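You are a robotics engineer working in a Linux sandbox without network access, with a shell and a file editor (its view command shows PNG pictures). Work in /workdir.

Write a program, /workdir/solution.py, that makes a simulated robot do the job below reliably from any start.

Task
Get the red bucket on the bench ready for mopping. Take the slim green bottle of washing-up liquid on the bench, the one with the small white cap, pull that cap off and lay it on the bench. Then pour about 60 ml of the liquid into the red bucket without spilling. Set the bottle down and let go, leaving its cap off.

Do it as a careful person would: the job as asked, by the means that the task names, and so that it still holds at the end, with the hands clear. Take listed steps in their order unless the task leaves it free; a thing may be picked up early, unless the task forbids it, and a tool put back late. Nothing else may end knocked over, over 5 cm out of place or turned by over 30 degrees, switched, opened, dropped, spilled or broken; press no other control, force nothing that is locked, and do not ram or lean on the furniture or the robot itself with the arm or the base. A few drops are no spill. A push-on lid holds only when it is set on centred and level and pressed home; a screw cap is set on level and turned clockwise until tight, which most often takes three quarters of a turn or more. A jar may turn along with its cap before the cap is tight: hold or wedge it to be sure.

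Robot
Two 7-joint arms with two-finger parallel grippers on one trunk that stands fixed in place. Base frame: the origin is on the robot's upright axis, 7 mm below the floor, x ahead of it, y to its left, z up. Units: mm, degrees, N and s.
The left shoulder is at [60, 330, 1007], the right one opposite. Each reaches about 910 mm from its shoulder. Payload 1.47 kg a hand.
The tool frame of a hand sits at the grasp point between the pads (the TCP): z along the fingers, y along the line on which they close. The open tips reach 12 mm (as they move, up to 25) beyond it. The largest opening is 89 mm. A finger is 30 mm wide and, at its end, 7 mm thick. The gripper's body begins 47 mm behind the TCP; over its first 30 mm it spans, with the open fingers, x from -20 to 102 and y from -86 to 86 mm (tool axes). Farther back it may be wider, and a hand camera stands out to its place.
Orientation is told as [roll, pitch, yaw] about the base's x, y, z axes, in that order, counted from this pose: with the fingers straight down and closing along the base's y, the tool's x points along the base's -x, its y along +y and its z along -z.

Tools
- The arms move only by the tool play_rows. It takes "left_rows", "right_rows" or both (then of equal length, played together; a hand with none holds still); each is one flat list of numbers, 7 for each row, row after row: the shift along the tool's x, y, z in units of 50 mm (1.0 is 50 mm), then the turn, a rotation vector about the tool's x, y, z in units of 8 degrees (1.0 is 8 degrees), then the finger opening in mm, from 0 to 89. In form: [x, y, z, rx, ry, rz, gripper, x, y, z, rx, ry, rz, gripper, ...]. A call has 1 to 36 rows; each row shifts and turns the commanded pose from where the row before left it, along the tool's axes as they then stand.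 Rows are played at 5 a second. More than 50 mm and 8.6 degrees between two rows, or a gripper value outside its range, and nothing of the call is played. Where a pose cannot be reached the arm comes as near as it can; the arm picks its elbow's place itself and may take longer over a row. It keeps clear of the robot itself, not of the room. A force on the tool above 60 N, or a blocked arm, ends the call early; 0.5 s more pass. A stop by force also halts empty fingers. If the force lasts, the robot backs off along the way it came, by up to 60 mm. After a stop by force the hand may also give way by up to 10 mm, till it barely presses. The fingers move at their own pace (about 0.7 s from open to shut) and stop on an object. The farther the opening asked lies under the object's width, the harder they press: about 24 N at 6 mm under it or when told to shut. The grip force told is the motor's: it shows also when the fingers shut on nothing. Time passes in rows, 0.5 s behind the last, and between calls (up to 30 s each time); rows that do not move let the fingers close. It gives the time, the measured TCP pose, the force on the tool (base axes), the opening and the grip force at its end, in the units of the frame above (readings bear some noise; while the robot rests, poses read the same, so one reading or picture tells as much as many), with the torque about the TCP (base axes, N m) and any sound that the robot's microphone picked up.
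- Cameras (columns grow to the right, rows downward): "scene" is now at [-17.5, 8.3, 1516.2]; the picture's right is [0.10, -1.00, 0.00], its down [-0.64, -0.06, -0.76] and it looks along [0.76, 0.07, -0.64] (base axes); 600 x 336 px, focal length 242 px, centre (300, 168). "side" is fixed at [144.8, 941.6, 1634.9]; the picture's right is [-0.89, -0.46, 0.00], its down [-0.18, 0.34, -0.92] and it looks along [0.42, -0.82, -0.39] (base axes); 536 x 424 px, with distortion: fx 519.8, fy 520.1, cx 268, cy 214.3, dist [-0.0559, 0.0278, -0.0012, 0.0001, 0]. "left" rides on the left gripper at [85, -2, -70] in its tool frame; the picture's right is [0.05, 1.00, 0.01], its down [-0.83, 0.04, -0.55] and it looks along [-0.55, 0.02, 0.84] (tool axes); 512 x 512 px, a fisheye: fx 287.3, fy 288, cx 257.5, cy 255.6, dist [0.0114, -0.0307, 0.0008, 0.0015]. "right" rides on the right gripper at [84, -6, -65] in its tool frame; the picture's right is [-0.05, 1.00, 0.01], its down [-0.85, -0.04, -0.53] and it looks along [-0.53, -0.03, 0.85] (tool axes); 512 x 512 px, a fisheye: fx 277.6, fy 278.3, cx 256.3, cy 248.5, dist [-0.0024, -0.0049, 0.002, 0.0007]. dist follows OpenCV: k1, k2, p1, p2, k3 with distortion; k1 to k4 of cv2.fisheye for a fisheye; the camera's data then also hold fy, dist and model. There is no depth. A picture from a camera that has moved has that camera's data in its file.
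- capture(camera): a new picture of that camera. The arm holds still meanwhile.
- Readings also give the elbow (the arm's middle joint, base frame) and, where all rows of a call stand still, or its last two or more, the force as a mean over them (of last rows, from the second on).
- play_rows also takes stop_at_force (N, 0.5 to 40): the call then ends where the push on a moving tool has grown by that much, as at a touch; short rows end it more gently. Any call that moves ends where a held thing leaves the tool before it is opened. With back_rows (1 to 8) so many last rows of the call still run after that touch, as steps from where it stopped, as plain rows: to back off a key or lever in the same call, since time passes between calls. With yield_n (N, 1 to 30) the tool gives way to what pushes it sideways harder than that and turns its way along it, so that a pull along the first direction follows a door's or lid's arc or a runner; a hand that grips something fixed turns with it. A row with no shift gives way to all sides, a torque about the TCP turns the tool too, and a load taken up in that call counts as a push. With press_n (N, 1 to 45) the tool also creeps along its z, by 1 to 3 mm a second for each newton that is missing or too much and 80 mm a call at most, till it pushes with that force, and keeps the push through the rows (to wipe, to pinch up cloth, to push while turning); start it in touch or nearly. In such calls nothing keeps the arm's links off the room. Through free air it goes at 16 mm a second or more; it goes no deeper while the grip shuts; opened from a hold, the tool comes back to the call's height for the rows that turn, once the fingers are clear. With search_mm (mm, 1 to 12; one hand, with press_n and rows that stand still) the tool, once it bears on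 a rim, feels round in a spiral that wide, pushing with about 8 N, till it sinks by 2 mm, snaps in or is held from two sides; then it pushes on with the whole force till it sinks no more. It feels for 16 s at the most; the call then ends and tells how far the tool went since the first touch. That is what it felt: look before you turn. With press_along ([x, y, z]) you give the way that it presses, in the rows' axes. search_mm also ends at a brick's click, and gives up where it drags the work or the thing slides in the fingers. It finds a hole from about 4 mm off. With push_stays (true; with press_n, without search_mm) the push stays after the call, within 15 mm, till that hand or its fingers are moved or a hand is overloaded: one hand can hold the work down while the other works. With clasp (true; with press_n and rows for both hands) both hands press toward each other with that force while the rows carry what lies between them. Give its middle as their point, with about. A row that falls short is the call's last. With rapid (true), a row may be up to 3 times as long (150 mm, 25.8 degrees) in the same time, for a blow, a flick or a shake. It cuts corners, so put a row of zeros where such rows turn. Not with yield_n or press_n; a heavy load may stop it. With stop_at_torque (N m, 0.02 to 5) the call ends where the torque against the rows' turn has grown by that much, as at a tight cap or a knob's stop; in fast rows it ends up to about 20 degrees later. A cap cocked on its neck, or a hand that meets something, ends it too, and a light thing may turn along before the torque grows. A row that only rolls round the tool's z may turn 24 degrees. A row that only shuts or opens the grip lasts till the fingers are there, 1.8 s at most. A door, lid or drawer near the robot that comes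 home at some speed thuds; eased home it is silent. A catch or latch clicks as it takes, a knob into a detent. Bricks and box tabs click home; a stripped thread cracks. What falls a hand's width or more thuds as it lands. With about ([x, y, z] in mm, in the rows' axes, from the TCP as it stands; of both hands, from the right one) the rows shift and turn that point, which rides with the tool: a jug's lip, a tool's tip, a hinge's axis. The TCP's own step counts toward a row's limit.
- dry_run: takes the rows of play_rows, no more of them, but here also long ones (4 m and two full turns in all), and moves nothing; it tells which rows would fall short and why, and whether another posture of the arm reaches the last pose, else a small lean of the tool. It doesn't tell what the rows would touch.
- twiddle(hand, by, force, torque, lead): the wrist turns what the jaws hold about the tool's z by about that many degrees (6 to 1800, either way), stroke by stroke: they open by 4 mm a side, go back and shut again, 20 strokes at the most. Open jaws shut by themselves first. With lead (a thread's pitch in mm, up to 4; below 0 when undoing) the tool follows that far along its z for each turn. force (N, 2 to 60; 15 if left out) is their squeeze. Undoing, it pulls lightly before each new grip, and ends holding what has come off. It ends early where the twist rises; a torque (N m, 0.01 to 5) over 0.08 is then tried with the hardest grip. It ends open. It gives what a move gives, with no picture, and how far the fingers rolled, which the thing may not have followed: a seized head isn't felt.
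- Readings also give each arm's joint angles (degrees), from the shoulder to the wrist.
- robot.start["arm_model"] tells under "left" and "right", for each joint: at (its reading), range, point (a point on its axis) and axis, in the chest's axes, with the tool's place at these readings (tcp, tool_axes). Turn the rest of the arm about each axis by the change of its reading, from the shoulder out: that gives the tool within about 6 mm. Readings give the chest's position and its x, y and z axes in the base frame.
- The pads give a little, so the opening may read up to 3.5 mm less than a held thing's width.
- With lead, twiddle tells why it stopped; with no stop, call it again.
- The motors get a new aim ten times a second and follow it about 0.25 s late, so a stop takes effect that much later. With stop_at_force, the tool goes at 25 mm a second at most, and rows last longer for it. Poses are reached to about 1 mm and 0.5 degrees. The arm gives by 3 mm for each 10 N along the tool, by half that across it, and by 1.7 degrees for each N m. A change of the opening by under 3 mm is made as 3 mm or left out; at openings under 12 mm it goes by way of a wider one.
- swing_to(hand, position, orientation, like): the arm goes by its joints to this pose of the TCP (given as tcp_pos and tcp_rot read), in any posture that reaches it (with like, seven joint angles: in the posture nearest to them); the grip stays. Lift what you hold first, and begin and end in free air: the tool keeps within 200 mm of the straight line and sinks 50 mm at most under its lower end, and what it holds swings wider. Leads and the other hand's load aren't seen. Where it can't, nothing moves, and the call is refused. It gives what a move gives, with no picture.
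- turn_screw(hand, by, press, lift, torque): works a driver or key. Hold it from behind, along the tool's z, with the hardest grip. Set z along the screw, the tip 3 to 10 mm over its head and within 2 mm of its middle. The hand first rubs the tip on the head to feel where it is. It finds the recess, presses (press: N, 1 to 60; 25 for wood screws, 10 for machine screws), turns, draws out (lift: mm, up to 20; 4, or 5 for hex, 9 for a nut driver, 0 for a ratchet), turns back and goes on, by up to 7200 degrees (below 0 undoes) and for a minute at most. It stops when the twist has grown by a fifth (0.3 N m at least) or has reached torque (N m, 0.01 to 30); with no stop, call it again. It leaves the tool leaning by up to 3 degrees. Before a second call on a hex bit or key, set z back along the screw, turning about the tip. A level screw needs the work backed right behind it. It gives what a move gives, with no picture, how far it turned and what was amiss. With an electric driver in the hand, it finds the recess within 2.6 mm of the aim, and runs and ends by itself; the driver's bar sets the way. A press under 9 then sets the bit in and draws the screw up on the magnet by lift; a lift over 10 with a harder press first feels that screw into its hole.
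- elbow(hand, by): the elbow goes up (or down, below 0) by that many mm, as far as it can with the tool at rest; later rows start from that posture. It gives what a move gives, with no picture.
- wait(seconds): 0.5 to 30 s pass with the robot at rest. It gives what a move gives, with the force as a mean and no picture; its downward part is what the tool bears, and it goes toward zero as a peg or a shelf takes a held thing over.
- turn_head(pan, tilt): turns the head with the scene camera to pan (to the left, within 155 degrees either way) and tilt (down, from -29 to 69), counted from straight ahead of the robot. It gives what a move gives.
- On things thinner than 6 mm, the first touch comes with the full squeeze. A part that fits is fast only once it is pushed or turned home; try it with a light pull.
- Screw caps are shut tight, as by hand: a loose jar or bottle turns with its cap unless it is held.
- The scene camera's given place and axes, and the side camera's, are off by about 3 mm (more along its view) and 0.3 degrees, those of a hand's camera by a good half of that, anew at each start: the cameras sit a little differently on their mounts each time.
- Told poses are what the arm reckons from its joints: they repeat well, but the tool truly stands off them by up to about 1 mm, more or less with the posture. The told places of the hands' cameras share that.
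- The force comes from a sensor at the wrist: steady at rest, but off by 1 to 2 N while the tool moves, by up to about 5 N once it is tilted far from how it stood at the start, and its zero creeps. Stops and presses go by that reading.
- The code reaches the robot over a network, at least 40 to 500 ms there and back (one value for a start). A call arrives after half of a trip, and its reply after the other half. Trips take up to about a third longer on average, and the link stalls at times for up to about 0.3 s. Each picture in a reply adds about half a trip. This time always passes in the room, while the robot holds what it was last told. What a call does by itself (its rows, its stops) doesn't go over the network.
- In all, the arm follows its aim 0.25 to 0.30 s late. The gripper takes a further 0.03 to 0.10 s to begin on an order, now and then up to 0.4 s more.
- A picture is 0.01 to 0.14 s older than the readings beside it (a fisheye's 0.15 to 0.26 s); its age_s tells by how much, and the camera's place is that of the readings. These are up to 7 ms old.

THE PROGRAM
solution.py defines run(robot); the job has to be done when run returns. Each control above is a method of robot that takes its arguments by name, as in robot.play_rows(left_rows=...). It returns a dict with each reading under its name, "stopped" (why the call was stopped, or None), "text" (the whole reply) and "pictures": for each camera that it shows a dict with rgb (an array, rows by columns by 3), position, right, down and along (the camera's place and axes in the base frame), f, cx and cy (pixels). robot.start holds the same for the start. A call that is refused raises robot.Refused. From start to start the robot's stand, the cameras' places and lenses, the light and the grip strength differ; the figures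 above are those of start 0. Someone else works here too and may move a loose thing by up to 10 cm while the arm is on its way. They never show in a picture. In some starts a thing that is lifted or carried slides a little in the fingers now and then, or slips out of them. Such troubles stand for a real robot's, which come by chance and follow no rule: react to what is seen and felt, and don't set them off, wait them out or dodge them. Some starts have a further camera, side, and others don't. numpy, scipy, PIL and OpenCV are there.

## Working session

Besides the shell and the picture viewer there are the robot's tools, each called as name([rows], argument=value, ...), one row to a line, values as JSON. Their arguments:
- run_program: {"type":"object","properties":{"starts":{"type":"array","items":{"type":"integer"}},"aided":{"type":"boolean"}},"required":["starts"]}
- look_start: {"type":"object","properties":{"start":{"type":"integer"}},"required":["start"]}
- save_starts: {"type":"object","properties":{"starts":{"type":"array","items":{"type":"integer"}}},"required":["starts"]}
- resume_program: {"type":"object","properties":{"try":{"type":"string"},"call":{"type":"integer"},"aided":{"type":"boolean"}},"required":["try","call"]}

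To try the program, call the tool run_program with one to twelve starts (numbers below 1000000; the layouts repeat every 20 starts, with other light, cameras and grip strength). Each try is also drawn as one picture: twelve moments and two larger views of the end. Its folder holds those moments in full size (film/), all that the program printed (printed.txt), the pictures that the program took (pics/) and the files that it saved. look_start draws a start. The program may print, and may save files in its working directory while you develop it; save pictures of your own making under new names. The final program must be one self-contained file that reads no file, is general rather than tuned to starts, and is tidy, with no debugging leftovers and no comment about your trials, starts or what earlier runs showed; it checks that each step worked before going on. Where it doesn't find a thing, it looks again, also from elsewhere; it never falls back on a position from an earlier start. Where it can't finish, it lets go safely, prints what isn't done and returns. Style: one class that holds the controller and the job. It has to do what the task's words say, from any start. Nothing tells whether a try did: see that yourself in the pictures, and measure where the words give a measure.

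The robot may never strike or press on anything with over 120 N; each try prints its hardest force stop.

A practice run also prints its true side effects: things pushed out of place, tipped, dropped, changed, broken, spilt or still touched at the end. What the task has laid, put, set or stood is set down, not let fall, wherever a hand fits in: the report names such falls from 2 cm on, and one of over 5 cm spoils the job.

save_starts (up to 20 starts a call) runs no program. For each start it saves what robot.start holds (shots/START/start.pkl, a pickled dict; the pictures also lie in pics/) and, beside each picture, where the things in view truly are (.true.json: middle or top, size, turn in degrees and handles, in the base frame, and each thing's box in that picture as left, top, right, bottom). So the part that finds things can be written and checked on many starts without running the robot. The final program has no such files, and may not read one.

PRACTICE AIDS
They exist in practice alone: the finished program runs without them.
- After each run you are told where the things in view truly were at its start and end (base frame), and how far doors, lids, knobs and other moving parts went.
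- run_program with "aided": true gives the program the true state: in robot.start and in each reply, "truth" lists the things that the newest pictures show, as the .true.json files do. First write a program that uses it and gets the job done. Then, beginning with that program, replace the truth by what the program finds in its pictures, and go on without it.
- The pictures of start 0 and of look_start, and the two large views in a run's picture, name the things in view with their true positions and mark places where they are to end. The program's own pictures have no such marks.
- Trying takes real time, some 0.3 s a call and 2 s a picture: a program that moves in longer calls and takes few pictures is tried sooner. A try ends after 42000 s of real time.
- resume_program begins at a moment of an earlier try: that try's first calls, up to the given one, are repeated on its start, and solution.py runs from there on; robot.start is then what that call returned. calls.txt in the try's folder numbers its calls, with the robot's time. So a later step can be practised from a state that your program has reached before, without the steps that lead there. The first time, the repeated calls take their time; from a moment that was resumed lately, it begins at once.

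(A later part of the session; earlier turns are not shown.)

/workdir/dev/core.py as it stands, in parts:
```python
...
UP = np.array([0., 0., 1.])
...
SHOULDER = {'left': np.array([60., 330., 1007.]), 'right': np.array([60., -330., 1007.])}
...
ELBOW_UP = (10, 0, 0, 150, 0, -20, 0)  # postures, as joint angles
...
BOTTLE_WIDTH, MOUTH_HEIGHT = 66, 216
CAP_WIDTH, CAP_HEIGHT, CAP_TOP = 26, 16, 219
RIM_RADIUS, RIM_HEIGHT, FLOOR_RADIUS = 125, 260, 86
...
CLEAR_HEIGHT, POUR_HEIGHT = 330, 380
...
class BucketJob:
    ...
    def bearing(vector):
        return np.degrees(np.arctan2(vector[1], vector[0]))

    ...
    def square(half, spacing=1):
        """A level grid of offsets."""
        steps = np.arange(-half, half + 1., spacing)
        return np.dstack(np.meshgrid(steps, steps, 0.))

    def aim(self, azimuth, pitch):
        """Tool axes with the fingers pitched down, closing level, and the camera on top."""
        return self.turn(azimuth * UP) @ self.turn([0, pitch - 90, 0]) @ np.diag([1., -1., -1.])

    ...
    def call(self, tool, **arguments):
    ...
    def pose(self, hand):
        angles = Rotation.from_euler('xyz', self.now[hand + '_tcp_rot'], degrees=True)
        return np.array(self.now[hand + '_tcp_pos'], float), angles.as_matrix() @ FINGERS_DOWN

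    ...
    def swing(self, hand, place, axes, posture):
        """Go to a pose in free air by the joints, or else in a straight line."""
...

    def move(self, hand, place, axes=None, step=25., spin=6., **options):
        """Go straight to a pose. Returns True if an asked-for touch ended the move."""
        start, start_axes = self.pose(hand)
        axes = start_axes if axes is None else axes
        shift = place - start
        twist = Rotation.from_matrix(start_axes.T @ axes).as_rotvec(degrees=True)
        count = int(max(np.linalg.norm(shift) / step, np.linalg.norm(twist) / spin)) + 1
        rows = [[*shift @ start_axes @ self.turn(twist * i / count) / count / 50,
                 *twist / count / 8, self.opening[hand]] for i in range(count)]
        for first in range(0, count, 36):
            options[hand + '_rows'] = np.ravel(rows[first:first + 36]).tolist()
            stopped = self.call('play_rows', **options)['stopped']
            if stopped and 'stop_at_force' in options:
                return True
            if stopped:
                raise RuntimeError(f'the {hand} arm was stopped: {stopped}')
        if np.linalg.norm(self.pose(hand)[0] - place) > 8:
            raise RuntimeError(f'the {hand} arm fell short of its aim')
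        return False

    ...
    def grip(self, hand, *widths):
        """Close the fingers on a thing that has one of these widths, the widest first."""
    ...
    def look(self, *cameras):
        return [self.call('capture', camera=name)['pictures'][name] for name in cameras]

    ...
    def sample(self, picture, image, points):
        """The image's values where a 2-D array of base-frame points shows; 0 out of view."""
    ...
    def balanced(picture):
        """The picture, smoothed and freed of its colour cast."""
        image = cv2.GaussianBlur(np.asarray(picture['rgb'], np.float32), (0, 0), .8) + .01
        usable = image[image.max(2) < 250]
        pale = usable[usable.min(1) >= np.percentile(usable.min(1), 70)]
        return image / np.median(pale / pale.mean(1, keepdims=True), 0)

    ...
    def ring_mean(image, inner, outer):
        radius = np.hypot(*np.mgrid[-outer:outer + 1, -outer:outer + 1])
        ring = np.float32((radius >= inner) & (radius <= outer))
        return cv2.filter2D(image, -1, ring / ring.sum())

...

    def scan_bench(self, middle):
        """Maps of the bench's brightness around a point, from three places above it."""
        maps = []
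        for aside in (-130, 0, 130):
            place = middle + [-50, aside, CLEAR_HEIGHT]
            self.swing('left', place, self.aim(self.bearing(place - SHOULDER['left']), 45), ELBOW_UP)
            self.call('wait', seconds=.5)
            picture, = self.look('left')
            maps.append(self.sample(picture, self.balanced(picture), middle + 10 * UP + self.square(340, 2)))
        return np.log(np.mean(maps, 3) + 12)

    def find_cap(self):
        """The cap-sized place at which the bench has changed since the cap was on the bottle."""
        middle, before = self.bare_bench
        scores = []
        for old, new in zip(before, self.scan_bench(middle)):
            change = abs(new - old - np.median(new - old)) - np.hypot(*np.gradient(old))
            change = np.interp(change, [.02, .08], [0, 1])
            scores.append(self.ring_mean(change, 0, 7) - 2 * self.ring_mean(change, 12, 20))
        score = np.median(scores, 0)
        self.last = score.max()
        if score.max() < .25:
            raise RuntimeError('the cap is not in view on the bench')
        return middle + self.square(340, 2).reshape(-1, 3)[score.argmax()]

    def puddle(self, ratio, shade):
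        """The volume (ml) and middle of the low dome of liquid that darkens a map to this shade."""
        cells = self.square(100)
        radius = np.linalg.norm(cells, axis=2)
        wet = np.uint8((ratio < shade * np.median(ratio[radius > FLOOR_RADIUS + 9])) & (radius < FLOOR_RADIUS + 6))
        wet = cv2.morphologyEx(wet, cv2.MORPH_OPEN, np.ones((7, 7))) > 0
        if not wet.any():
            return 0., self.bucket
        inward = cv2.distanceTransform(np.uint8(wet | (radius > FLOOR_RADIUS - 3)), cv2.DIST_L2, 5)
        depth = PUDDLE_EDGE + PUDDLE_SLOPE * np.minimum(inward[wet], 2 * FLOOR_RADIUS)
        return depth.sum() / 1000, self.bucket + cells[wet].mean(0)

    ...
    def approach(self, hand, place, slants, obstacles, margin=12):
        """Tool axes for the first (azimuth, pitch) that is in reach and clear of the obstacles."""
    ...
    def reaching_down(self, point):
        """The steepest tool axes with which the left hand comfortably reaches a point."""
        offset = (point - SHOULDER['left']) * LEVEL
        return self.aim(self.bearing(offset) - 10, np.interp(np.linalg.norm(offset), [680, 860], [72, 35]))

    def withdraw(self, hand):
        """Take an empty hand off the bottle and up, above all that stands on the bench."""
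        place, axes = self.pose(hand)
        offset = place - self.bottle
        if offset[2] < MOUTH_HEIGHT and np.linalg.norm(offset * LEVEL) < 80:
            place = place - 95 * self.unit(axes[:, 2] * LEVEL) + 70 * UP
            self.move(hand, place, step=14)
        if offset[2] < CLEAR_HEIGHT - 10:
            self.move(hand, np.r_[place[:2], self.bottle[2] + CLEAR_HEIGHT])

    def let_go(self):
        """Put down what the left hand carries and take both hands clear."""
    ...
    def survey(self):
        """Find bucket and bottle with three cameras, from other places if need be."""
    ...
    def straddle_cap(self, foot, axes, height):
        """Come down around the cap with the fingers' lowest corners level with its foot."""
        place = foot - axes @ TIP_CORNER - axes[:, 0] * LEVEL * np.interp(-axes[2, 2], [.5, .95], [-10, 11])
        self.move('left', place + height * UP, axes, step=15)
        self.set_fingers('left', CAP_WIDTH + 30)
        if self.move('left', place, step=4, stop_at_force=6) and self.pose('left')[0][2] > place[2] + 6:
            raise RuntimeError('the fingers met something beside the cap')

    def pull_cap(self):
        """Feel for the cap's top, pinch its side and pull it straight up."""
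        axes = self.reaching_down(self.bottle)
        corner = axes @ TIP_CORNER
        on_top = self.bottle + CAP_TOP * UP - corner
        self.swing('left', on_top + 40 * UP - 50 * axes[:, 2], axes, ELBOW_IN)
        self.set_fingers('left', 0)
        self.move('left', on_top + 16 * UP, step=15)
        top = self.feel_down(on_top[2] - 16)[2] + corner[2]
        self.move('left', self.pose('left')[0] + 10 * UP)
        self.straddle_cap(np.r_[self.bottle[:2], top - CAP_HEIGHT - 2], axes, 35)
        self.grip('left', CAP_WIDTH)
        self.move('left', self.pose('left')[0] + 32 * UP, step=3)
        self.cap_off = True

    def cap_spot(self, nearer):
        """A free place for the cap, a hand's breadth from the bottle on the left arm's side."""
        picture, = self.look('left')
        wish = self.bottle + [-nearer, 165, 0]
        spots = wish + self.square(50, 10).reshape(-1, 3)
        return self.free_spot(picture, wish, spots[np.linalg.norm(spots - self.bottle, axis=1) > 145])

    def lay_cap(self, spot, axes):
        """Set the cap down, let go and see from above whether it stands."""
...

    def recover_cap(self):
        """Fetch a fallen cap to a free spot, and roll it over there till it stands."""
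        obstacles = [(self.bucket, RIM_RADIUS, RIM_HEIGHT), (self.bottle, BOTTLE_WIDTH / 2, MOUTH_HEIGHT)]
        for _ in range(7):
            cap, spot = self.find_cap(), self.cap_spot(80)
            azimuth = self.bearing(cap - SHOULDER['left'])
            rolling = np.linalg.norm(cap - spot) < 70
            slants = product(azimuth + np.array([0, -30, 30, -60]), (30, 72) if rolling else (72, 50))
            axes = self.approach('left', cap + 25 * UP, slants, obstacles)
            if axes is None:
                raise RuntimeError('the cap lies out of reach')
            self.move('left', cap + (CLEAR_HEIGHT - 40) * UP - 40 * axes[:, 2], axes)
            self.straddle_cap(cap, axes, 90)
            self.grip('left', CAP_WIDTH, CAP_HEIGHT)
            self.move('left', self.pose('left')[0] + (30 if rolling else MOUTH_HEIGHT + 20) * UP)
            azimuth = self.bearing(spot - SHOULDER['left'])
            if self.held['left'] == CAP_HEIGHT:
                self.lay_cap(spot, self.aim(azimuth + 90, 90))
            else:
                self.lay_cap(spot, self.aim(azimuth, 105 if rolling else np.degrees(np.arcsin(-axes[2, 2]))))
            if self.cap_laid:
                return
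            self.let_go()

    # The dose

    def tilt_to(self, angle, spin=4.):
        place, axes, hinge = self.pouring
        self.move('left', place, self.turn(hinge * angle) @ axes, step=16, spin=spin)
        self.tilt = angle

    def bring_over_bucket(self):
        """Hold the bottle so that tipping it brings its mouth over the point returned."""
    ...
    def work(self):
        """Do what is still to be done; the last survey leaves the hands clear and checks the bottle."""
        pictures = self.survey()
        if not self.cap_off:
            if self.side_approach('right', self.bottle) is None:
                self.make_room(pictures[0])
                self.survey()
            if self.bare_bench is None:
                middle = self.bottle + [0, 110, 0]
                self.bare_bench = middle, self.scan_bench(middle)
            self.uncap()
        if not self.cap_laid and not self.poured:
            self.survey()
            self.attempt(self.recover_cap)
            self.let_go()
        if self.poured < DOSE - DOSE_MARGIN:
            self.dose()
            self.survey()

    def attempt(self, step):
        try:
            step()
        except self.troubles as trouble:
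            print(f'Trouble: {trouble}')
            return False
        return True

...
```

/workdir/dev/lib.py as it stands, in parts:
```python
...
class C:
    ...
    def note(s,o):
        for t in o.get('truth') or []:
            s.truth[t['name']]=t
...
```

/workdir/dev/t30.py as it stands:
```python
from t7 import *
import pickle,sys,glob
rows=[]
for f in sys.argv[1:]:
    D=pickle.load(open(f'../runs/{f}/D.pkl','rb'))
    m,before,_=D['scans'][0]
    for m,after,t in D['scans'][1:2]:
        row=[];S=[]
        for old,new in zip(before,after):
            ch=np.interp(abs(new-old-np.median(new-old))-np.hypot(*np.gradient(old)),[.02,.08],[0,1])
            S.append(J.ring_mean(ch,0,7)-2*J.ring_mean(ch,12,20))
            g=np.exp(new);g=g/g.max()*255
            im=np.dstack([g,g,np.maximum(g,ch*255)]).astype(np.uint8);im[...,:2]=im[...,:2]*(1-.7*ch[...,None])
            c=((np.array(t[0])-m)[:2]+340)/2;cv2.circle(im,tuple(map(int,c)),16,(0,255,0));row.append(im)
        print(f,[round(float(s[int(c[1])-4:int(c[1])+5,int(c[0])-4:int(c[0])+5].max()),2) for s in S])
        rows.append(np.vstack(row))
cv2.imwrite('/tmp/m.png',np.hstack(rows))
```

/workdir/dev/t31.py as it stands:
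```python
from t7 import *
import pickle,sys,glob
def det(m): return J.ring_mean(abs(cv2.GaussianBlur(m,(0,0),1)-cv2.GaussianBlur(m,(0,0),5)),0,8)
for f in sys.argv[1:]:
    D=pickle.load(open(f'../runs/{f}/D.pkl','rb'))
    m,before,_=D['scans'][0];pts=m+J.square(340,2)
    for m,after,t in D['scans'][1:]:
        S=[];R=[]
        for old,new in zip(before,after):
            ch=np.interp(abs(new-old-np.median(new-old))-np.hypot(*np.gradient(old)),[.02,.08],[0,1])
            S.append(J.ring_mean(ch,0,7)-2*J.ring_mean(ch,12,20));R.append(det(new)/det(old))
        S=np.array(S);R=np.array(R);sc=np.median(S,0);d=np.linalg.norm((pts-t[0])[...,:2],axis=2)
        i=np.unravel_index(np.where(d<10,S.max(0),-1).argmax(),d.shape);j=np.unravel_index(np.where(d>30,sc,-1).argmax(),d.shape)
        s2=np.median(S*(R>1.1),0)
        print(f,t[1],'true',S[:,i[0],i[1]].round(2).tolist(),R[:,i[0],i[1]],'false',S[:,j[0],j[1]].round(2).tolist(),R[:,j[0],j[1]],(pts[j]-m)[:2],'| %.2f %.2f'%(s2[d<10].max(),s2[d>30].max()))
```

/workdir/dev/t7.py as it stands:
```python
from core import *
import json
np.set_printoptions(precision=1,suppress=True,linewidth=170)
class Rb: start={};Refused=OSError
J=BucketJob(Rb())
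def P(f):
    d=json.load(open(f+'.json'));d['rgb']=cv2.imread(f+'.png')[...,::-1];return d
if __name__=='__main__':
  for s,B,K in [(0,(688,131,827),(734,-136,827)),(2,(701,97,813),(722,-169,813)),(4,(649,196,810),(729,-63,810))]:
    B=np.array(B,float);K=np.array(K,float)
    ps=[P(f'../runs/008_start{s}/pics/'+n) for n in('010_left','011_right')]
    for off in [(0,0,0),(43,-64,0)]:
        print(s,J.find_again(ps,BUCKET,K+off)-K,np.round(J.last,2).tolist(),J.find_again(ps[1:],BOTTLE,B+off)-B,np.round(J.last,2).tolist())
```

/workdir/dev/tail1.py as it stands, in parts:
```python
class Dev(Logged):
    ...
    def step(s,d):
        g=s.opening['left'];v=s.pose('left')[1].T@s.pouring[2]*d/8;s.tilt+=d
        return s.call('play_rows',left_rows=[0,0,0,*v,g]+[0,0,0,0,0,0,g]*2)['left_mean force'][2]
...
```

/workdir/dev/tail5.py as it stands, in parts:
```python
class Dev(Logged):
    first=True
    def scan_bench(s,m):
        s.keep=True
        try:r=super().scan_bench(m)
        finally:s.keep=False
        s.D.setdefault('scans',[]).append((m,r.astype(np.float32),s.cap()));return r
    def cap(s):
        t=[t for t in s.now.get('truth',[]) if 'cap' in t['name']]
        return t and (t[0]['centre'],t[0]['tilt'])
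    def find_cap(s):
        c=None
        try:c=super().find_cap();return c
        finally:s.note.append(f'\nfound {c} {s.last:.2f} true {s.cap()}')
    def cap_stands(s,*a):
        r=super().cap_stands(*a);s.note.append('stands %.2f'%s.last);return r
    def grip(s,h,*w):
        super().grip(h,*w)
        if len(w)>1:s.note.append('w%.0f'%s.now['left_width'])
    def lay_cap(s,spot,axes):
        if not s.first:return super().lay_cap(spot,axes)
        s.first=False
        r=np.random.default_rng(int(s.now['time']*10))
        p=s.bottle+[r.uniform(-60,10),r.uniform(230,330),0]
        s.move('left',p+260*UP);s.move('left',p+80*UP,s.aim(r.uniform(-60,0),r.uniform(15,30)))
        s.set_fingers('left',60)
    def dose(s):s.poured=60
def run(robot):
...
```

```bash
cd /workdir/dev; sed -i 's/s2=np.median(S\*(R>1.1),0)/s2=np.sum(S.clip(0)*(R>2),0)/; s/det(new)\/det(old)/det(new)\/(det(old)+.002)/' t31.py; python3 t31.py 018_start{105,120,104,38} | sed 's/true.*|//'; python3 - <<'EOF'
s=open('core.py').read()
def rep(a,b,n=1):
    global s
    assert s.count(a)==n,(a,s.count(a))
    s=s.replace(a,b)
i=s.index('    def scan_bench');j=s.index('    def puddle')
s=s[:i]+'''    def scan_bench(self, middle):
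        """Maps of the bench's brightness around a point, from three places above it."""
        maps = []
        for aside in (-130, 0, 130):
            place = middle + [-100, aside, CLEAR_HEIGHT]
            self.swing('left', place, self.aim(self.bearing(place - SHOULDER['left']), 70), ELBOW_UP)
            self.call('wait', seconds=.5)
            picture, = self.look('left')
            maps.append(self.sample(picture, self.balanced(picture), middle + 10 * UP + self.square(340, 2)))
        return np.log(np.mean(maps, 3) + 12)

    def find_cap(self):
        """The cap-sized place where the bench has gained detail since its first scan, or None."""
        middle, before = self.bare_bench
        score = 0
        for old, new in zip(before, self.scan_bench(middle)):
            change = abs(new - old - np.median(new - old)) - np.hypot(*np.gradient(old))
            change = np.interp(change, [.02, .08], [0, 1])
            patch = self.ring_mean(change, 0, 7) - 2 * self.ring_mean(change, 12, 20)
            old, new = [abs(ndimage.gaussian_filter(view, 1) - ndimage.gaussian_filter(view, 5)) for view in (old, new)]
            score = score + np.maximum(patch, 0) * (self.ring_mean(new - 2 * old, 0, 8) > .004)
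        self.last = score.max()
        return middle + self.square(340, 2).reshape(-1, 3)[score.argmax()] if score.max() > .35 else None

'''+s[j:]
i=s.index('    def recover_cap');j=s.index('    # The dose')
s=s[:i]+'''    def fetch_cap(self, cap):
        """Bring a fallen cap to a free spot; one that lies there already is rolled a quarter over."""
        spot = self.cap_spot(80)
        near = np.linalg.norm(cap - spot) < 70
        azimuths = self.bearing(cap - SHOULDER['left']) + np.array([0, -30, 30, -60, 60])
        obstacles = [(self.bucket, RIM_RADIUS, RIM_HEIGHT), (self.bottle, BOTTLE_WIDTH / 2, MOUTH_HEIGHT)]
        axes = self.approach('left', cap + 25 * UP, product(azimuths, (30, 72) if near else (72, 50)), obstacles)
        if axes is None:
            raise RuntimeError('the cap lies out of reach')
        self.move('left', cap + 290 * UP - 40 * axes[:, 2], axes)
        self.straddle_cap(cap, axes, 90)
        self.grip('left', CAP_WIDTH, CAP_HEIGHT)
        behind_bottle = cap[1] < self.bottle[1] + 130
        self.move('left', self.pose('left')[0] + (MOUTH_HEIGHT + 20 if behind_bottle else 50) * UP, step=15)
        azimuth = self.bearing(spot - SHOULDER['left'])
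        if self.held['left'] == CAP_HEIGHT:
            self.lay_cap(spot, self.aim(azimuth + 90, 90))
        else:
            self.lay_cap(spot, self.aim(azimuth, 105 if near else np.degrees(np.arcsin(-axes[2, 2]))))

    def recover_cap(self):
        self.survey()
        mishaps = 0
        for _ in range(8):
            cap = None if self.cap_laid or mishaps > 2 else self.find_cap()
            if cap is None:
                break
            mishaps += not self.attempt(self.fetch_cap, cap)
            self.let_go()

'''+s[j:]
rep('''            self.survey()
            self.attempt(self.recover_cap)
            self.let_go()
''','''            self.recover_cap()
''')
rep('''    def attempt(self, step):
        try:
            step()''','''    def attempt(self, step, *arguments):
        try:
            step(*arguments)''')
open('core.py','w').write(s)
t=open('tail5.py').read()
t=t.replace('''    def dose(s)''','''    def move(s,h,p,axes=None,step=25.,**k):
        if step==3:
            F=[];up=UP@s.pose('left')[1]/50
            for i in range(14):
                o=s.call('play_rows',left_rows=[*map(float,up*1.5),0,0,0,12]);F.append((round(o['left_force'][2]),round(o['left_width'],1)))
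                if 'pop' in o['text']:break
            s.note.append(f'pull {[f[0] for f in F]} grip {s.now["left_finger_force"]}')
        return super().move(h,p,axes,step,**k)
    def dose(s)''')
open('tail5.py','w').write(t)
EOF
cat core.py log.py tail5.py > ../solution.py; python3 -m py_compile ../solution.py
```

```text
018_start105 90  1.55 0.65
018_start120 90  2.15 0.65
018_start104 180  0.57 0.64
018_start104 180  1.22 0.63
018_start104 90  1.54 0.61
018_start38 0  0.95 0.53
```

run_program(starts=[105,120,38,101,102,103], aided=true)

```text
start 105: the program ran to its end; ended at 143 s after 96 calls; force stops 0; side effects: none; picture: runs/019_start105/film.png
truly, at the start (base frame, mm): washing-up liquid middle [741.0, 144.0, 937.0], turned -4.0 degrees; bucket middle [777.0, -100.0, 959.0], turned 11.0 degrees
truly, at the end (base frame, mm): washing-up liquid middle [741.0, 144.0, 937.0], turned -3.0 degrees; bucket middle [777.0, -100.0, 959.0], turned 11.0 degrees; washing-up liquid cap middle [664.0, 308.0, 837.0], turned -4.0 degrees; red bucket bail middle [758.0, 0.0, 972.0], turned to -0.0 degrees (shut 0.0, open 264.0)
truly, parts that move: red bucket bail turns from 0 (shut) to 264 (open) degrees: -0 at the start, -0 to -0 on the way, -0 at the end; top bench drawer slides from 0 (shut) to 475 (open) mm: 0 at the start, 0 to 0 on the way, 0 at the end; second bench drawer slides from 0 (shut) to 475 (open) mm: 0 at the start, 0 to 0 on the way, 0 at the end; spray bottle trigger turns from 0 (shut) to 20 (open) degrees: -0 at the start, -0 to -0 on the way, -0 at the end
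Poured about 60 ml.
pull [-2, -6, -7, -8, -9, -10, -11, -12, -13, -13, -14, 0] grip 28.1 
found [700.9 390.3 827.5] 2.48 true ([703.0, 386.0, 837.0], 0) w26 stands 2.70

start 120: the program ran to its end; ended at 241 s after 155 calls; force stops 0; side effects: dish liquid/cap tipped; picture: runs/019_start120/film.png
truly, at the start (base frame, mm): washing-up liquid middle [688.0, 131.0, 935.0], turned 5.0 degrees; bucket middle [734.0, -137.0, 957.0], turned 16.0 degrees
truly, at the end (base frame, mm): washing-up liquid middle [688.0, 132.0, 935.0], turned 5.0 degrees; bucket middle [734.0, -137.0, 957.0], turned 16.0 degrees; washing-up liquid cap middle [580.0, 293.0, 835.0], turned 63.0 degrees; scrubbing brush middle [812.0, 209.0, 869.0], turned 98.0 degrees; red bucket bail middle [707.0, -40.0, 970.0], turned to -0.0 degrees (shut 0.0, open 264.0); open washing powder sachet middle [839.0, 65.0, 834.0]; cleaning cloth middle [913.0, 433.0, 830.0], its own corners [[811.0, 299.0, 836.0], [1047.0, 329.0, 830.0], [1016.0, 566.0, 830.0], [778.0, 535.0, 830.0]], 100% lying open
truly, parts that move: red bucket bail turns from 0 (shut) to 264 (open) degrees: -0 at the start, -0 to -0 on the way, -0 at the end; top bench drawer slides from 0 (shut) to 475 (open) mm: 0 at the start, 0 to 0 on the way, 0 at the end; second bench drawer slides from 0 (shut) to 475 (open) mm: 0 at the start, 0 to 0 on the way, 0 at the end
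Trouble: the left hand lost its hold
Trouble: the left arm fell short of its aim
Trouble: the left arm fell short of its aim
Trouble: the left arm fell short of its aim
Trouble: the left arm fell short of its aim
Not done: the cap was not seen standing on the bench.
Not done: the dose is not about 60 ml.
Not done: the bottle was not seen standing with the hands clear.
Poured about 0 ml.
pull [-3, 0] grip 22.4 
found [611.  414.1 828.5] 0.66 true ([606.0, 412.0, 835.0], 180) w25 stands 1.74 
found [607.  298.1 828.5] 1.51 true ([601.0, 296.0, 835.0], 180) w25 stands 1.45 
found [583.  306.1 828.5] 1.30 true ([577.0, 303.0, 835.0], 180) w26 stands 1.59 
found [587.  300.1 828.5] 1.49 true ([582.0, 298.0, 835.0], 180) w25

start 38: the program ran to its end; ended at 142 s after 87 calls; force stops 0; side effects: none; picture: runs/019_start38/film.png
truly, at the start (base frame, mm): washing-up liquid middle [726.0, 30.0, 929.0], turned 5.0 degrees; bucket middle [718.0, -218.0, 951.0], turned -3.0 degrees
truly, at the end (base frame, mm): washing-up liquid middle [726.0, 30.0, 929.0], turned 5.0 degrees; bucket middle [718.0, -218.0, 951.0], turned -3.0 degrees; red bucket bail middle [723.0, -117.0, 964.0], turned to -0.0 degrees (shut 0.0, open 264.0); washing-up liquid cap middle [642.0, 196.0, 829.0], turned 8.0 degrees
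truly, parts that move: red bucket bail turns from 0 (shut) to 264 (open) degrees: -0 at the start, -0 to -0 on the way, -0 at the end; top bench drawer slides from 0 (shut) to 475 (open) mm: 0 at the start, 0 to 0 on the way, 0 at the end; second bench drawer slides from 0 (shut) to 475 (open) mm: 0 at the start, 0 to 0 on the way, 0 at the end
Poured about 60 ml.
pull [-1, -5, 0] grip 24.0 
found [691.7 366.  819.9] 2.50 true ([693.0, 362.0, 829.0], 0) w26 stands 2.92

start 101: the program ran to its end; ended at 220 s after 141 calls; force stops 0; side effects: none; picture: runs/019_start101/film.png
truly, at the start (base frame, mm): washing-up liquid middle [680.0, 109.0, 918.0], turned 7.0 degrees; bucket middle [698.0, -188.0, 941.0], turned -2.0 degrees
truly, at the end (base frame, mm): washing-up liquid middle [680.0, 109.0, 918.0], turned 7.0 degrees; bucket middle [698.0, -188.0, 941.0], turned -2.0 degrees; red bucket bail middle [701.0, -87.0, 953.0], turned to -0.0 degrees (shut 0.0, open 264.0); washing-up liquid cap middle [599.0, 271.0, 818.0], turned 95.0 degrees
truly, parts that move: red bucket bail turns from 0 (shut) to 264 (open) degrees: -0 at the start, -0 to -0 on the way, -0 at the end; top bench drawer slides from 0 (shut) to 475 (open) mm: 0 at the start, 0 to 0 on the way, 0 at the end; second bench drawer slides from 0 (shut) to 475 (open) mm: 0 at the start, 0 to 0 on the way, 0 at the end
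Poured about 60 ml.
pull [-1, -4, -6, -7, 4] grip 28.1 
found [631.7 421.2 811.5] 0.62 true ([627.0, 419.0, 818.0], 180) w26 stands 1.99 
found [595.7 279.2 811.5] 1.16 true ([593.0, 273.0, 818.0], 180) w26 stands 1.74 
found [595.7 277.2 811.5] 2.27 true ([593.0, 277.0, 823.0], 90) w26 stands 3.47

start 102: the program ran to its end; ended at 210 s after 143 calls; force stops 0; side effects: none; picture: runs/019_start102/film.png
truly, at the start (base frame, mm): washing-up liquid middle [701.0, 97.0, 921.0], turned 1.0 degrees; bucket middle [722.0, -169.0, 943.0], turned 9.0 degrees
truly, at the end (base frame, mm): washing-up liquid middle [701.0, 97.0, 921.0], turned 1.0 degrees; bucket middle [722.0, -169.0, 943.0], turned 9.0 degrees; red bucket bail middle [705.0, -70.0, 956.0], turned to -0.0 degrees (shut 0.0, open 264.0); washing-up liquid cap middle [617.0, 263.0, 821.0], turned 4.0 degrees
truly, parts that move: red bucket bail turns from 0 (shut) to 264 (open) degrees: -0 at the start, -0 to -0 on the way, -0 at the end; top bench drawer slides from 0 (shut) to 475 (open) mm: 0 at the start, 0 to 0 on the way, 0 at the end; second bench drawer slides from 0 (shut) to 475 (open) mm: 0 at the start, 0 to 0 on the way, 0 at the end; spray bottle trigger turns from 0 (shut) to 20 (open) degrees: -0 at the start, -0 to -0 on the way, -0 at the end
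Poured about 60 ml.
pull [-1, -3, -5, -7, -8, -9, 0] grip 27.8 
found [628.6 412.2 814.9] 0.50 true ([631.0, 407.0, 821.0], 180) w26 stands 1.96 
found [622.6 272.2 814.9] 0.76 true ([620.0, 261.0, 821.0], 180) w25 stands 1.66 
found [612.6 252.2 814.9] 2.46 true ([610.0, 252.0, 826.0], 90) w26 stands 3.45

start 103: the program ran to its end; ended at 203 s after 142 calls; force stops 0; side effects: none; picture: runs/019_start103/film.png
truly, at the start (base frame, mm): washing-up liquid middle [675.0, 213.0, 930.0], turned -8.0 degrees; bucket middle [754.0, -32.0, 952.0], turned 15.0 degrees
truly, at the end (base frame, mm): washing-up liquid middle [675.0, 213.0, 930.0], turned -8.0 degrees; bucket middle [754.0, -32.0, 952.0], turned 15.0 degrees; red bucket bail middle [727.0, 65.0, 965.0], turned to -0.0 degrees (shut 0.0, open 264.0); washing-up liquid cap middle [597.0, 381.0, 830.0], turned 6.0 degrees
truly, parts that move: red bucket bail turns from 0 (shut) to 264 (open) degrees: -0 at the start, -0 to -0 on the way, -0 at the end; top bench drawer slides from 0 (shut) to 475 (open) mm: 0 at the start, 0 to 0 on the way, 0 at the end; second bench drawer slides from 0 (shut) to 475 (open) mm: 0 at the start, 0 to 0 on the way, 0 at the end
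Poured about 60 ml.
pull [-4, -6, -8, -9, -10, 3] grip 27.6 
found [608.5 478.4 821.9] 0.64 true ([610.0, 473.0, 830.0], 180) w25 stands 1.82 
found [590.5 384.4 821.9] 1.31 true ([592.0, 376.0, 830.0], 180) w26 stands 1.47 
found [590.5 364.4 821.9] 2.28 true ([590.0, 366.0, 835.0], 90) w26 stands 3.24
```

```bash
cd /workdir/runs; grep "fetch_cap\|lay_cap\|let_go\|feel_down" 019_start120/log.txt | grep -v look | sed -n '20,62p' | cut -c1-165 | sed 's/attempt\///;s/lay_cap\/lay_cap/lay/;s/recover_cap\///'; python3 - <<'EOF'
import pickle,glob,numpy as np
for f in sorted(glob.glob('/workdir/runs/01[5-7]_*/D.pkl')):
    D=pickle.load(open(f,'rb'));C=D['calls']
    g=[o for n,w,t,_,o in C if 'pinch_cap/grip' in w][0]
    l=[o for n,w,t,_,o in C if 'lay_cap/feel_down' in w]
    top=[o for n,w,t,_,o in C if 'pull_cap/feel_down' in w][-1]
    if l:print(f[14:-6],'grip z - lay z %.1f'%(g['left_tcp_pos'][2]-l[1]['left_tcp_pos'][2]),'top-lay %.1f'%(top['left_tcp_pos'][2]-l[1]['left_tcp_pos'][2]),g['left_finger_force'],end=' | ')
EOF
```

```text
74 112.7 lay_cap/feel_down/move/move l [602.7 296.2 857.6] [ 0.1 -0.3  1.8] 25.2 [  8  13  -5 127   3  22  -2]  
75 113.7 fetch_cap/lay/set_fingers l [602.5 296.6 855.8] [ 0.   0.  -0.4] 45.6 [  8  13  -5 128   3  22  -2]  
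76 115.4 lay/move/move l [602.  295.9 898.1] [ 0.2 -0.1 -0.1] 45.6 [  9   8  -5 126   1  28  -1]  
77 117.4 lay/move/move l [602.1 296.7 955.4] [ 0.4 -0.2 -0.5] 45.6 [  7   3  -4 121   6  38 -15]  
79 118.8 let_go/set_fingers l [601.9 296.9 956.2] [ 0.1 -0.2 -0.2] 88.8 [  7   3  -4 121   6  38 -15]  
80 121.4 let_go/withdraw/move/move l [ 601.   297.4 1158.1] [ 0.2 -0.3 -0.1] 88.8 [  6   0  -4  92   4  71 -12]  
91 133.9 fetch_cap/move/move l [ 572.2  301.9 1139. ] [ 0.2 -0.1 -0.1] 88.8 [  4 -25  -1 144  -4   1   3]  
92 137.3 fetch_cap/straddle_cap/move/move l [598.8 297.8 944.2] [ 0.  -0.3  0.1] 88.8 [ -1   7   4 151   0 -38   0]  
93 138.4 fetch_cap/straddle_cap/set_fingers l [598.8 297.9 944.1] [ 0.  -0.2 -0.2] 56.1 [ -1   7   4 151   0 -38   0]  
94 143.6 fetch_cap/straddle_cap/move/move l [597.4 300.3 855. ] [ 0.  -0.4 -0.1] 56.1 [  0  27   4 148   0 -55  -1]  
95 144.8 fetch_cap/grip/grip/set_fingers l [597.3 300.3 855. ] [ 0.1 -0.2  0. ] 25.2 [  0  27   4 148   0 -55  -1]  
96 147.1 fetch_cap/move/move l [598.4 298.9 903.6] [-0.2 -0.3  0. ] 25.2 [ -1  16   4 150   0 -46  -1]  
97 150.3 lay/move/move l [611.1 296.1 905. ] [0.3 0.3 0. ] 25.2 [ 0 32  5 82 -3 81  2]  
98 151.4 lay/move/move l [611.1 294.7 878.7] [ 0.1  0.1 -0.3] 25.2 [ 0 33  5 85 -3 78  2]  
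99 155.2 lay_cap/feel_down/move/move l [611.7 295.5 854.6] [0.3 0.1 0.4] 25.2 [ 0 34  5 86 -3 74  2] stopped in row 16 (left hand): the force on the tool changed 
100 156.1 lay_cap/feel_down/move/move l [612.  295.5 854.5] [0.3 0.3 2.2] 25.2 [ 0 34  5 86 -3 74  2]  
101 157.3 fetch_cap/lay/set_fingers l [611.6 295.4 852.9] [0.5 0.2 0.4] 46.4 [ 0 35  5 86 -3 75  2]  
102 158.9 lay/move/move l [611.  295.2 897.6] [ 0.2  0.1 -0.6] 46.4 [ 0 32  5 83 -3 81  2]  
103 160.8 lay/move/move l [611.3 296.9 957.3] [ 0.   0.1 -0.6] 46.4 [ -5   5   8 119   4  39 -14]  
105 162.2 let_go/set_fingers l [611.4 296.6 957.5] [-0.1  0.  -0.5] 88.8 [ -5   5   8 119   4  39 -14]  
106 164.6 let_go/withdraw/move/move l [ 611.   296.  1157.6] [ 0.4 -0.1 -0.3] 88.8 [ -5   2   7  90   3  71 -12]  
117 177.0 fetch_cap/move/move l [ 547.6  308.7 1139. ] [ 0.  -0.3 -0.3] 88.8 [  1 -30   2 148   7   2  -5]  
118 180.4 fetch_cap/straddle_cap/move/move l [573.9 306.5 944.1] [-0.2 -0.5  0. ] 88.8 [  9   4  -6 156   0 -40   0]  
119 181.4 fetch_cap/straddle_cap/set_fingers l [573.9 306.6 944. ] [-0.2 -0.2 -0.1] 56.1 [  9   4  -6 156   0 -40   0]  
120 186.7 fetch_cap/straddle_cap/move/move l [573.1 305.4 854.9] [-0.2 -0.3 -0.1] 56.1 [  8  25  -5 153  -1 -58   3]  
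121 187.9 fetch_cap/grip/grip/set_fingers l [572.9 305.4 854.7] [ 0.  -0.3 -0.1] 25.6 [  8  25  -5 153  -1 -58   3]  
122 189.4 fetch_cap/move/move l [572.6 306.6 904.4] [ 0.  -0.5 -0.3] 25.6 [  8  13  -6 156  -1 -48   2]  
123 192.6 lay/move/move l [611.8 295.  904.4] [ 0.4  0.  -0.2] 25.2 [ 6 32 -2 82  1 82 -1]  
124 194.2 lay/move/move l [612.2 295.2 880.2] [ 0.4 -0.1 -0.2] 25.2 [ 5 33 -2 84  1 78 -1]  
125 198.0 lay_cap/feel_down/move/move l [611.7 295.1 854.4] [ 0.2 -0.1  0.2] 25.2 [ 5 34 -2 86  1 75 -1] stopped in row 16 (left hand): the force on the tool changed
126 198.8 lay_cap/feel_down/move/move l [612.  295.1 854.4] [0.3 0.2 2. ] 25.2 [ 5 34 -2 86  1 74 -1]  
127 200.7 fetch_cap/lay/set_fingers l [611.2 295.5 852.6] [1.5 0.4 1.4] 46.4 [ 5 34 -2 87  2 74 -1]  
128 202.3 lay/move/move l [611.6 295.2 896.8] [ 0.3  0.2 -0.4] 46.4 [ 5 32 -2 83  1 80 -1]  
129 204.2 lay/move/move l [611.4 295.7 957.1] [ 0.  -0.3 -0.6] 46.4 [  4   5  -1 119   5  39 -14]  
131 205.6 let_go/set_fingers l [611.6 295.8 957.6] [ 0.1 -0.2 -0.5] 88.8 [  4   5  -1 119   5  39 -14]  
132 208.0 let_go/withdraw/move/move l [ 613.   296.1 1158. ] [ 0.3 -0.1 -0.3] 88.8 [  3   2  -1  88   4  72 -12]  
143 217.2 fetch_cap/move/move l [ 552.2  301.8 1139.1] [ 0.1 -0.6 -0.7] 88.8 [  3 -29   0 147  -4   2   4]  
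144 220.7 fetch_cap/straddle_cap/move/move l [578.2 300.3 942.6] [ 0.1 -0.6 -0.4] 88.8 [  0   5   4 155   0 -40   0]  
145 221.9 fetch_cap/straddle_cap/set_fingers l [578.  300.  942.6] [ 0.2 -0.5 -0.4] 55.6 [  0   4   4 155   0 -40   0]  
146 227.1 fetch_cap/straddle_cap/move/move l [577.5 300.1 855. ] [ 0.1 -0.4 -0.2] 55.6 [  0  25   3 152   0 -57  -2]  
147 228.4 fetch_cap/grip/grip/set_fingers l [577.5 300.1 855. ] [ 0.3 -0.4 -0.1] 25.2 [  0  25   3 152   0 -57  -2]  
148 229.8 fetch_cap/move/move l [577.3 300.1 904.9] [ 0.1 -0.3 -0.5] 25.2 [  0  13   4 155   0 -47  -1]  
149 233.2 lay/move/move l [611.8 296.  905.1] [ 0.4  0.1 -0.2] 25.2 [-1 32  6 82 -3 81  2]  
015_start26 grip z - lay z 200.3 top-lay 217.9 25.7 | 015_start28 grip z - lay z 199.6 top-lay 217.9 26.0 | 015_start29 grip z - lay z 200.2 top-lay 218.1 27.7 | 015_start34 grip z - lay z 200.6 top-lay 217.9 27.8 | 015_start35 grip z - lay z 200.2 top-lay 218.1 22.1 | 015_start38 grip z - lay z 200.9 top-lay 217.9 23.7 | 016_start101 grip z - lay z 200.1 top-lay 217.9 27.7 | 016_start102 grip z - lay z 201.3 top-lay 218.1 28.0 | 016_start103 grip z - lay z 199.9 top-lay 217.8 27.5 | 016_start104 grip z - lay z 199.8 top-lay 218.0 27.8 | 016_start105 grip z - lay z 199.6 top-lay 218.0 28.0 | 016_start107 grip z - lay z 199.7 top-lay 217.9 27.8 | 016_start112 grip z - lay z 200.6 top-lay 218.0 28.3 | 016_start113 grip z - lay z 200.2 top-lay 217.6 26.7 | 016_start117 grip z - lay z 200.5 top-lay 218.0 28.1 | 016_start119 grip z - lay z 199.9 top-lay 217.9 28.0 | 016_start120 grip z - lay z 200.6 top-lay 218.2 22.1 | 017_start104 grip z - lay z 201.0 top-lay 218.0 27.8 | 017_start105 grip z - lay z 201.0 top-lay 218.1 28.1 | 017_start120 grip z - lay z 200.2 top-lay 218.1 22.4 | 017_start38 grip z - lay z 200.4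 top-lay 217.9 23.9 | 
```

```bash
cd /workdir/runs; tail -12 019_start120/log.txt | cut -c1-200; python3 - <<'EOF'
import pickle,glob
d=pickle.load(open(glob.glob('/workdir/shots/*/start.pkl')[0],'rb'));print(d['arm_model']['left']['range'])
EOF
```

```text
144 220.7 fetch_cap/straddle_cap/move/move l [578.2 300.3 942.6] [ 0.1 -0.6 -0.4] 88.8 [  0   5   4 155   0 -40   0]  
145 221.9 attempt/fetch_cap/straddle_cap/set_fingers l [578.  300.  942.6] [ 0.2 -0.5 -0.4] 55.6 [  0   4   4 155   0 -40   0]  
146 227.1 fetch_cap/straddle_cap/move/move l [577.5 300.1 855. ] [ 0.1 -0.4 -0.2] 55.6 [  0  25   3 152   0 -57  -2]  
147 228.4 fetch_cap/grip/grip/set_fingers l [577.5 300.1 855. ] [ 0.3 -0.4 -0.1] 25.2 [  0  25   3 152   0 -57  -2]  
148 229.8 attempt/fetch_cap/move/move l [577.3 300.1 904.9] [ 0.1 -0.3 -0.5] 25.2 [  0  13   4 155   0 -47  -1]  
149 233.2 lay_cap/lay_cap/move/move l [611.8 296.  905.1] [ 0.4  0.1 -0.2] 25.2 [-1 32  6 82 -3 81  2]  
150 234.5 lay_cap/lay_cap/move/move l [611.2 295.5 879.8] [ 0.4  0.  -0.1] 12.4 [-1 33  6 85 -3 78  2] stopped in row 2 (left hand): the held thing left the tool;  
151 235.9 recover_cap/let_go/set_fingers l [611.2 295.5 879.9] [ 0.2  0.2 -0.3] 88.8 [-1 33  6 85 -3 78  2]  
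152 238.7 let_go/withdraw/move/move l [ 610.8  295.9 1106.5] [ 0.4  0.3 -0.6] 88.8 [  3  48   4  20  -3 127   1]  
153 239.5 let_go/withdraw/move/move l [ 609.4  295.6 1108.7] [ 0.3  0.1 -0.2] 88.8 [  3  46   4  23  -3 126   1]  
154 240.4 let_go/withdraw/move/move l [ 608.5  295.5 1109.4] [ 0.5  0.3 -0.3] 88.8 [  3  45   4  24  -2 125   1]  
155 241.2 let_go/withdraw/move/move l [ 608.4  295.9 1110.8] [ 0.3  0.2 -0.5] 88.8 [  3  46   4  24  -2 126   1]  
[[-175.0, 175.0], [-116.0, 118.0], [-175.0, 175.0], [-3.0, 181.0], [-175.0, 175.0], [-95.0, 178.0], [-175.0, 175.0]]
```

```bash
cd /workdir/dev; cat > t31.py <<'EOF'
from t7 import *
import pickle,sys,glob
def det(m): return abs(ndimage.gaussian_filter(m,1)-ndimage.gaussian_filter(m,5))
for f in sys.argv[1:]:
    D=pickle.load(open(f'../runs/{f}/D.pkl','rb'))
    m,before,_=D['scans'][0];pts=m+J.square(340,2)
    for m,after,t in D['scans'][1:]:
        S=[];R=[]
        for old,new in zip(before,after):
            ch=np.interp(abs(new-old-np.median(new-old))-np.hypot(*np.gradient(old)),[.02,.08],[0,1])
            S.append(J.ring_mean(ch,0,7)-2*J.ring_mean(ch,12,20));R.append((J.ring_mean(det(new),0,8)-.004)/(J.ring_mean(det(old),0,8)+1e-6))
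        S=np.array(S);R=np.array(R);sc=(S.clip(0)*(R>2)).sum(0);d=np.linalg.norm((pts-t[0])[...,:2],axis=2)
        i=np.unravel_index(np.where(d<10,sc,-1).argmax(),d.shape);j=np.unravel_index(np.where(d>30,sc,-1).argmax(),d.shape)
        print(f,t[1],'true',S[:,i[0],i[1]].round(2).tolist(),R[:,i[0],i[1]],'false',S[:,j[0],j[1]].round(2).tolist(),R[:,j[0],j[1]],(pts[j]-m)[:2])
EOF
python3 t31.py 019_start{105,120,38,101,102,103};python3 t30.py 019_start{120,101,102,103}
```

```text
019_start105 0 true [0.75, 0.85, 0.87] [3.2 3.2 4.9] false [0.47, -0.07, -0.06] [3.3 0.9 1. ] [ 38. -72.]
019_start120 180 true [0.33, 0.47, 0.66] [1.  1.  3.2] false [0.45, -0.01, -0.0] [4.2 1.  1. ] [ 52. -70.]
019_start120 180 true [0.41, 0.65, 0.87] [1.1 2.8 6.2] false [0.48, -0.0, -0.01] [4.4 1.  0.9] [ 52. -70.]
019_start120 180 true [0.27, 0.56, 0.74] [0.9 2.6 5. ] false [0.49, -0.0, -0.01] [4.2 0.9 0.9] [ 52. -70.]
019_start120 180 true [0.34, 0.67, 0.82] [1.  2.3 5.4] false [-0.17, 0.53, -0.51] [1.  2.  0.9] [  84. -316.]
019_start38 0 true [0.73, 0.86, 0.9] [4.  3.4 3.8] false [0.36, -0.03, -0.03] [3.3 1.  1. ] [ 52. -68.]
019_start101 180 true [0.29, 0.47, 0.62] [1.2 0.9 2.8] false [0.44, -0.0, -0.0] [4.5 1.  1. ] [ 50. -66.]
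019_start101 180 true [0.26, 0.48, 0.68] [1.3 2.3 4.7] false [0.44, 0.0, -0.0] [4.3 1.  1. ] [ 50. -66.]
019_start101 90 true [0.8, 0.75, 0.72] [2.9 3.1 3.5] false [0.46, 0.0, -0.0] [4.4 0.9 1. ] [ 50. -66.]
019_start102 180 true [0.32, 0.15, 0.5] [1.7 1.  2.6] false [0.47, -0.01, -0.0] [3.9 1.  0.9] [ 50. -62.]
019_start102 180 true [0.2, 0.53, 0.75] [1.  1.9 4.5] false [0.46, -0.01, -0.0] [4.2 0.9 1. ] [ 52. -60.]
019_start102 90 true [0.83, 0.85, 0.78] [3.8 4.6 5.3] false [0.47, -0.0, -0.0] [4.  0.9 1. ] [ 52. -60.]
019_start103 180 true [0.19, 0.35, 0.64] [1.5 1.2 4. ] false [0.49, -0.0, 0.0] [4.3 0.9 1. ] [ 50. -74.]
019_start103 180 true [0.28, 0.59, 0.72] [0.9 2.3 4.7] false [0.48, -0.0, -0.01] [4.2 0.9 0.9] [ 50. -74.]
019_start103 90 true [0.8, 0.81, 0.66] [4.4 4.3 3.9] false [0.5, -0.0, -0.0] [4. 1. 1.] [ 50. -74.]
019_start120 [0.63, 0.63, 0.66]
019_start101 [0.55, 0.63, 0.62]
019_start102 [0.49, 0.44, 0.5]
019_start103 [0.28, 0.51, 0.64]
```

View /tmp/m.png

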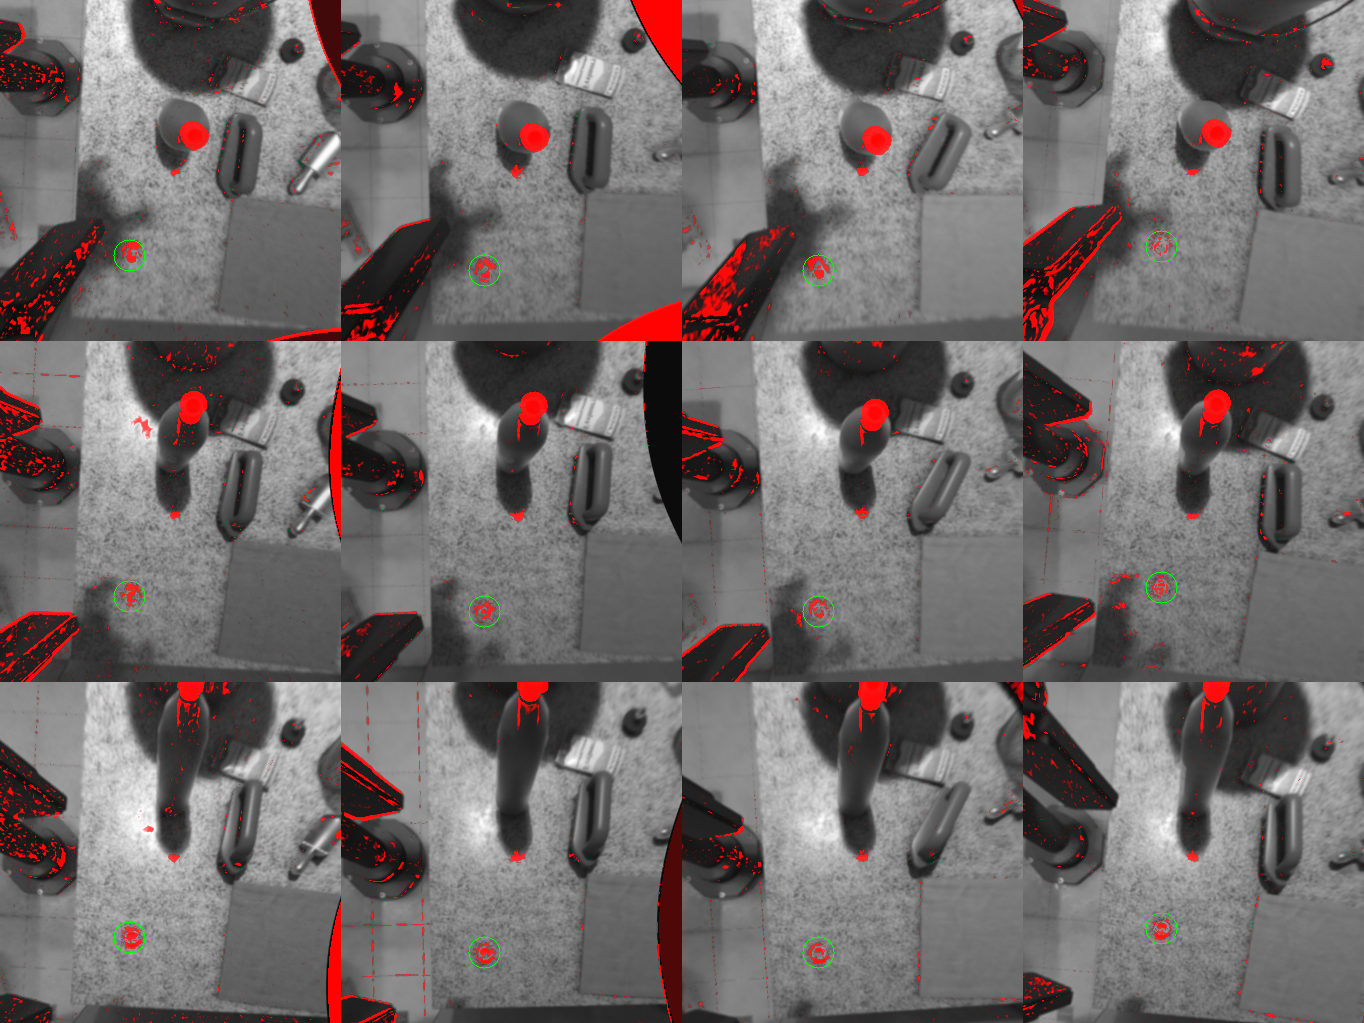

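```bash
cd /workdir/dev; python3 - <<'EOF'
s=open('core.py').read()
def rep(a,b,n=1):
    global s
    assert s.count(a)==n,(a,s.count(a))
    s=s.replace(a,b)
i=s.index('    def find_cap');j=s.index('    def puddle')
s=s[:i]+'''    def find_cap(self):
        """The cap-sized place where the bench has gained detail since its first scan, or None."""
        def detail(view):
            return self.ring_mean(abs(ndimage.gaussian_filter(view, 1) - ndimage.gaussian_filter(view, 5)), 0, 8)

        middle, before = self.bare_bench
        patches, gained = [], False
        for old, new in zip(before, self.scan_bench(middle)):
            change = abs(new - old - np.median(new - old)) - np.hypot(*np.gradient(old))
            change = np.interp(change, [.02, .08], [0, 1])
            patches.append(self.ring_mean(change, 0, 7) - 2 * self.ring_mean(change, 12, 20))
            gained |= detail(new) > 2 * detail(old) + .004
        score = np.median(patches, 0) * gained
        self.last = score.max()
        return middle + self.square(340, 2).reshape(-1, 3)[score.argmax()] if score.max() > .2 else None

'''+s[j:]
rep("def move(self, hand, place, axes=None, step=25., spin=6., **options):","def move(self, hand, place, axes=None, step=25., spin=6., slack=8., **options):")
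rep("self.pose(hand)[0] - place) > 8:","self.pose(hand)[0] - place) > slack:")
rep('''            self.move(hand, np.r_[place[:2], self.bottle[2] + CLEAR_HEIGHT])
''','''            if axes[2, 0] < .15:  # fingers that point straight down cannot be raised far
                axes = self.reaching_down(place)
            self.move(hand, np.r_[place[:2], self.bottle[2] + CLEAR_HEIGHT], axes, slack=70)
''')
rep("[.5, .95], [-10, 11]","[.37, .95], [-6, 11]")
rep("top - CAP_HEIGHT - 2]","top - CAP_HEIGHT - 4]")
rep("(30, 72) if near","(22, 72) if near")
rep("105 if near","108 if near")
rep("cap + 290 * UP - 40 * axes[:, 2], axes)","cap + RIM_HEIGHT * UP, axes)")
open('core.py','w').write(s)
t=open('tail5.py').read()
i=t.index('    def move(s');j=t.index('    def dose(s)');t=t[:i]+t[j:]
t=t.replace("p=s.bottle+[r.uniform(-60,10),r.uniform(230,330),0]","p=s.bottle+[r.uniform(-40,20),r.uniform(100,250),0]").replace("s.move('left',p+260*UP);s.move('left',p+80*UP,s.aim(r.uniform(-60,0),r.uniform(15,30)))","s.move('left',p+260*UP,s.aim(r.uniform(-60,0),r.uniform(30,70)))")
open('tail5.py','w').write(t)
EOF
cat core.py log.py tail5.py > ../solution.py; python3 -m py_compile ../solution.py
```

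```text
(no output)
```

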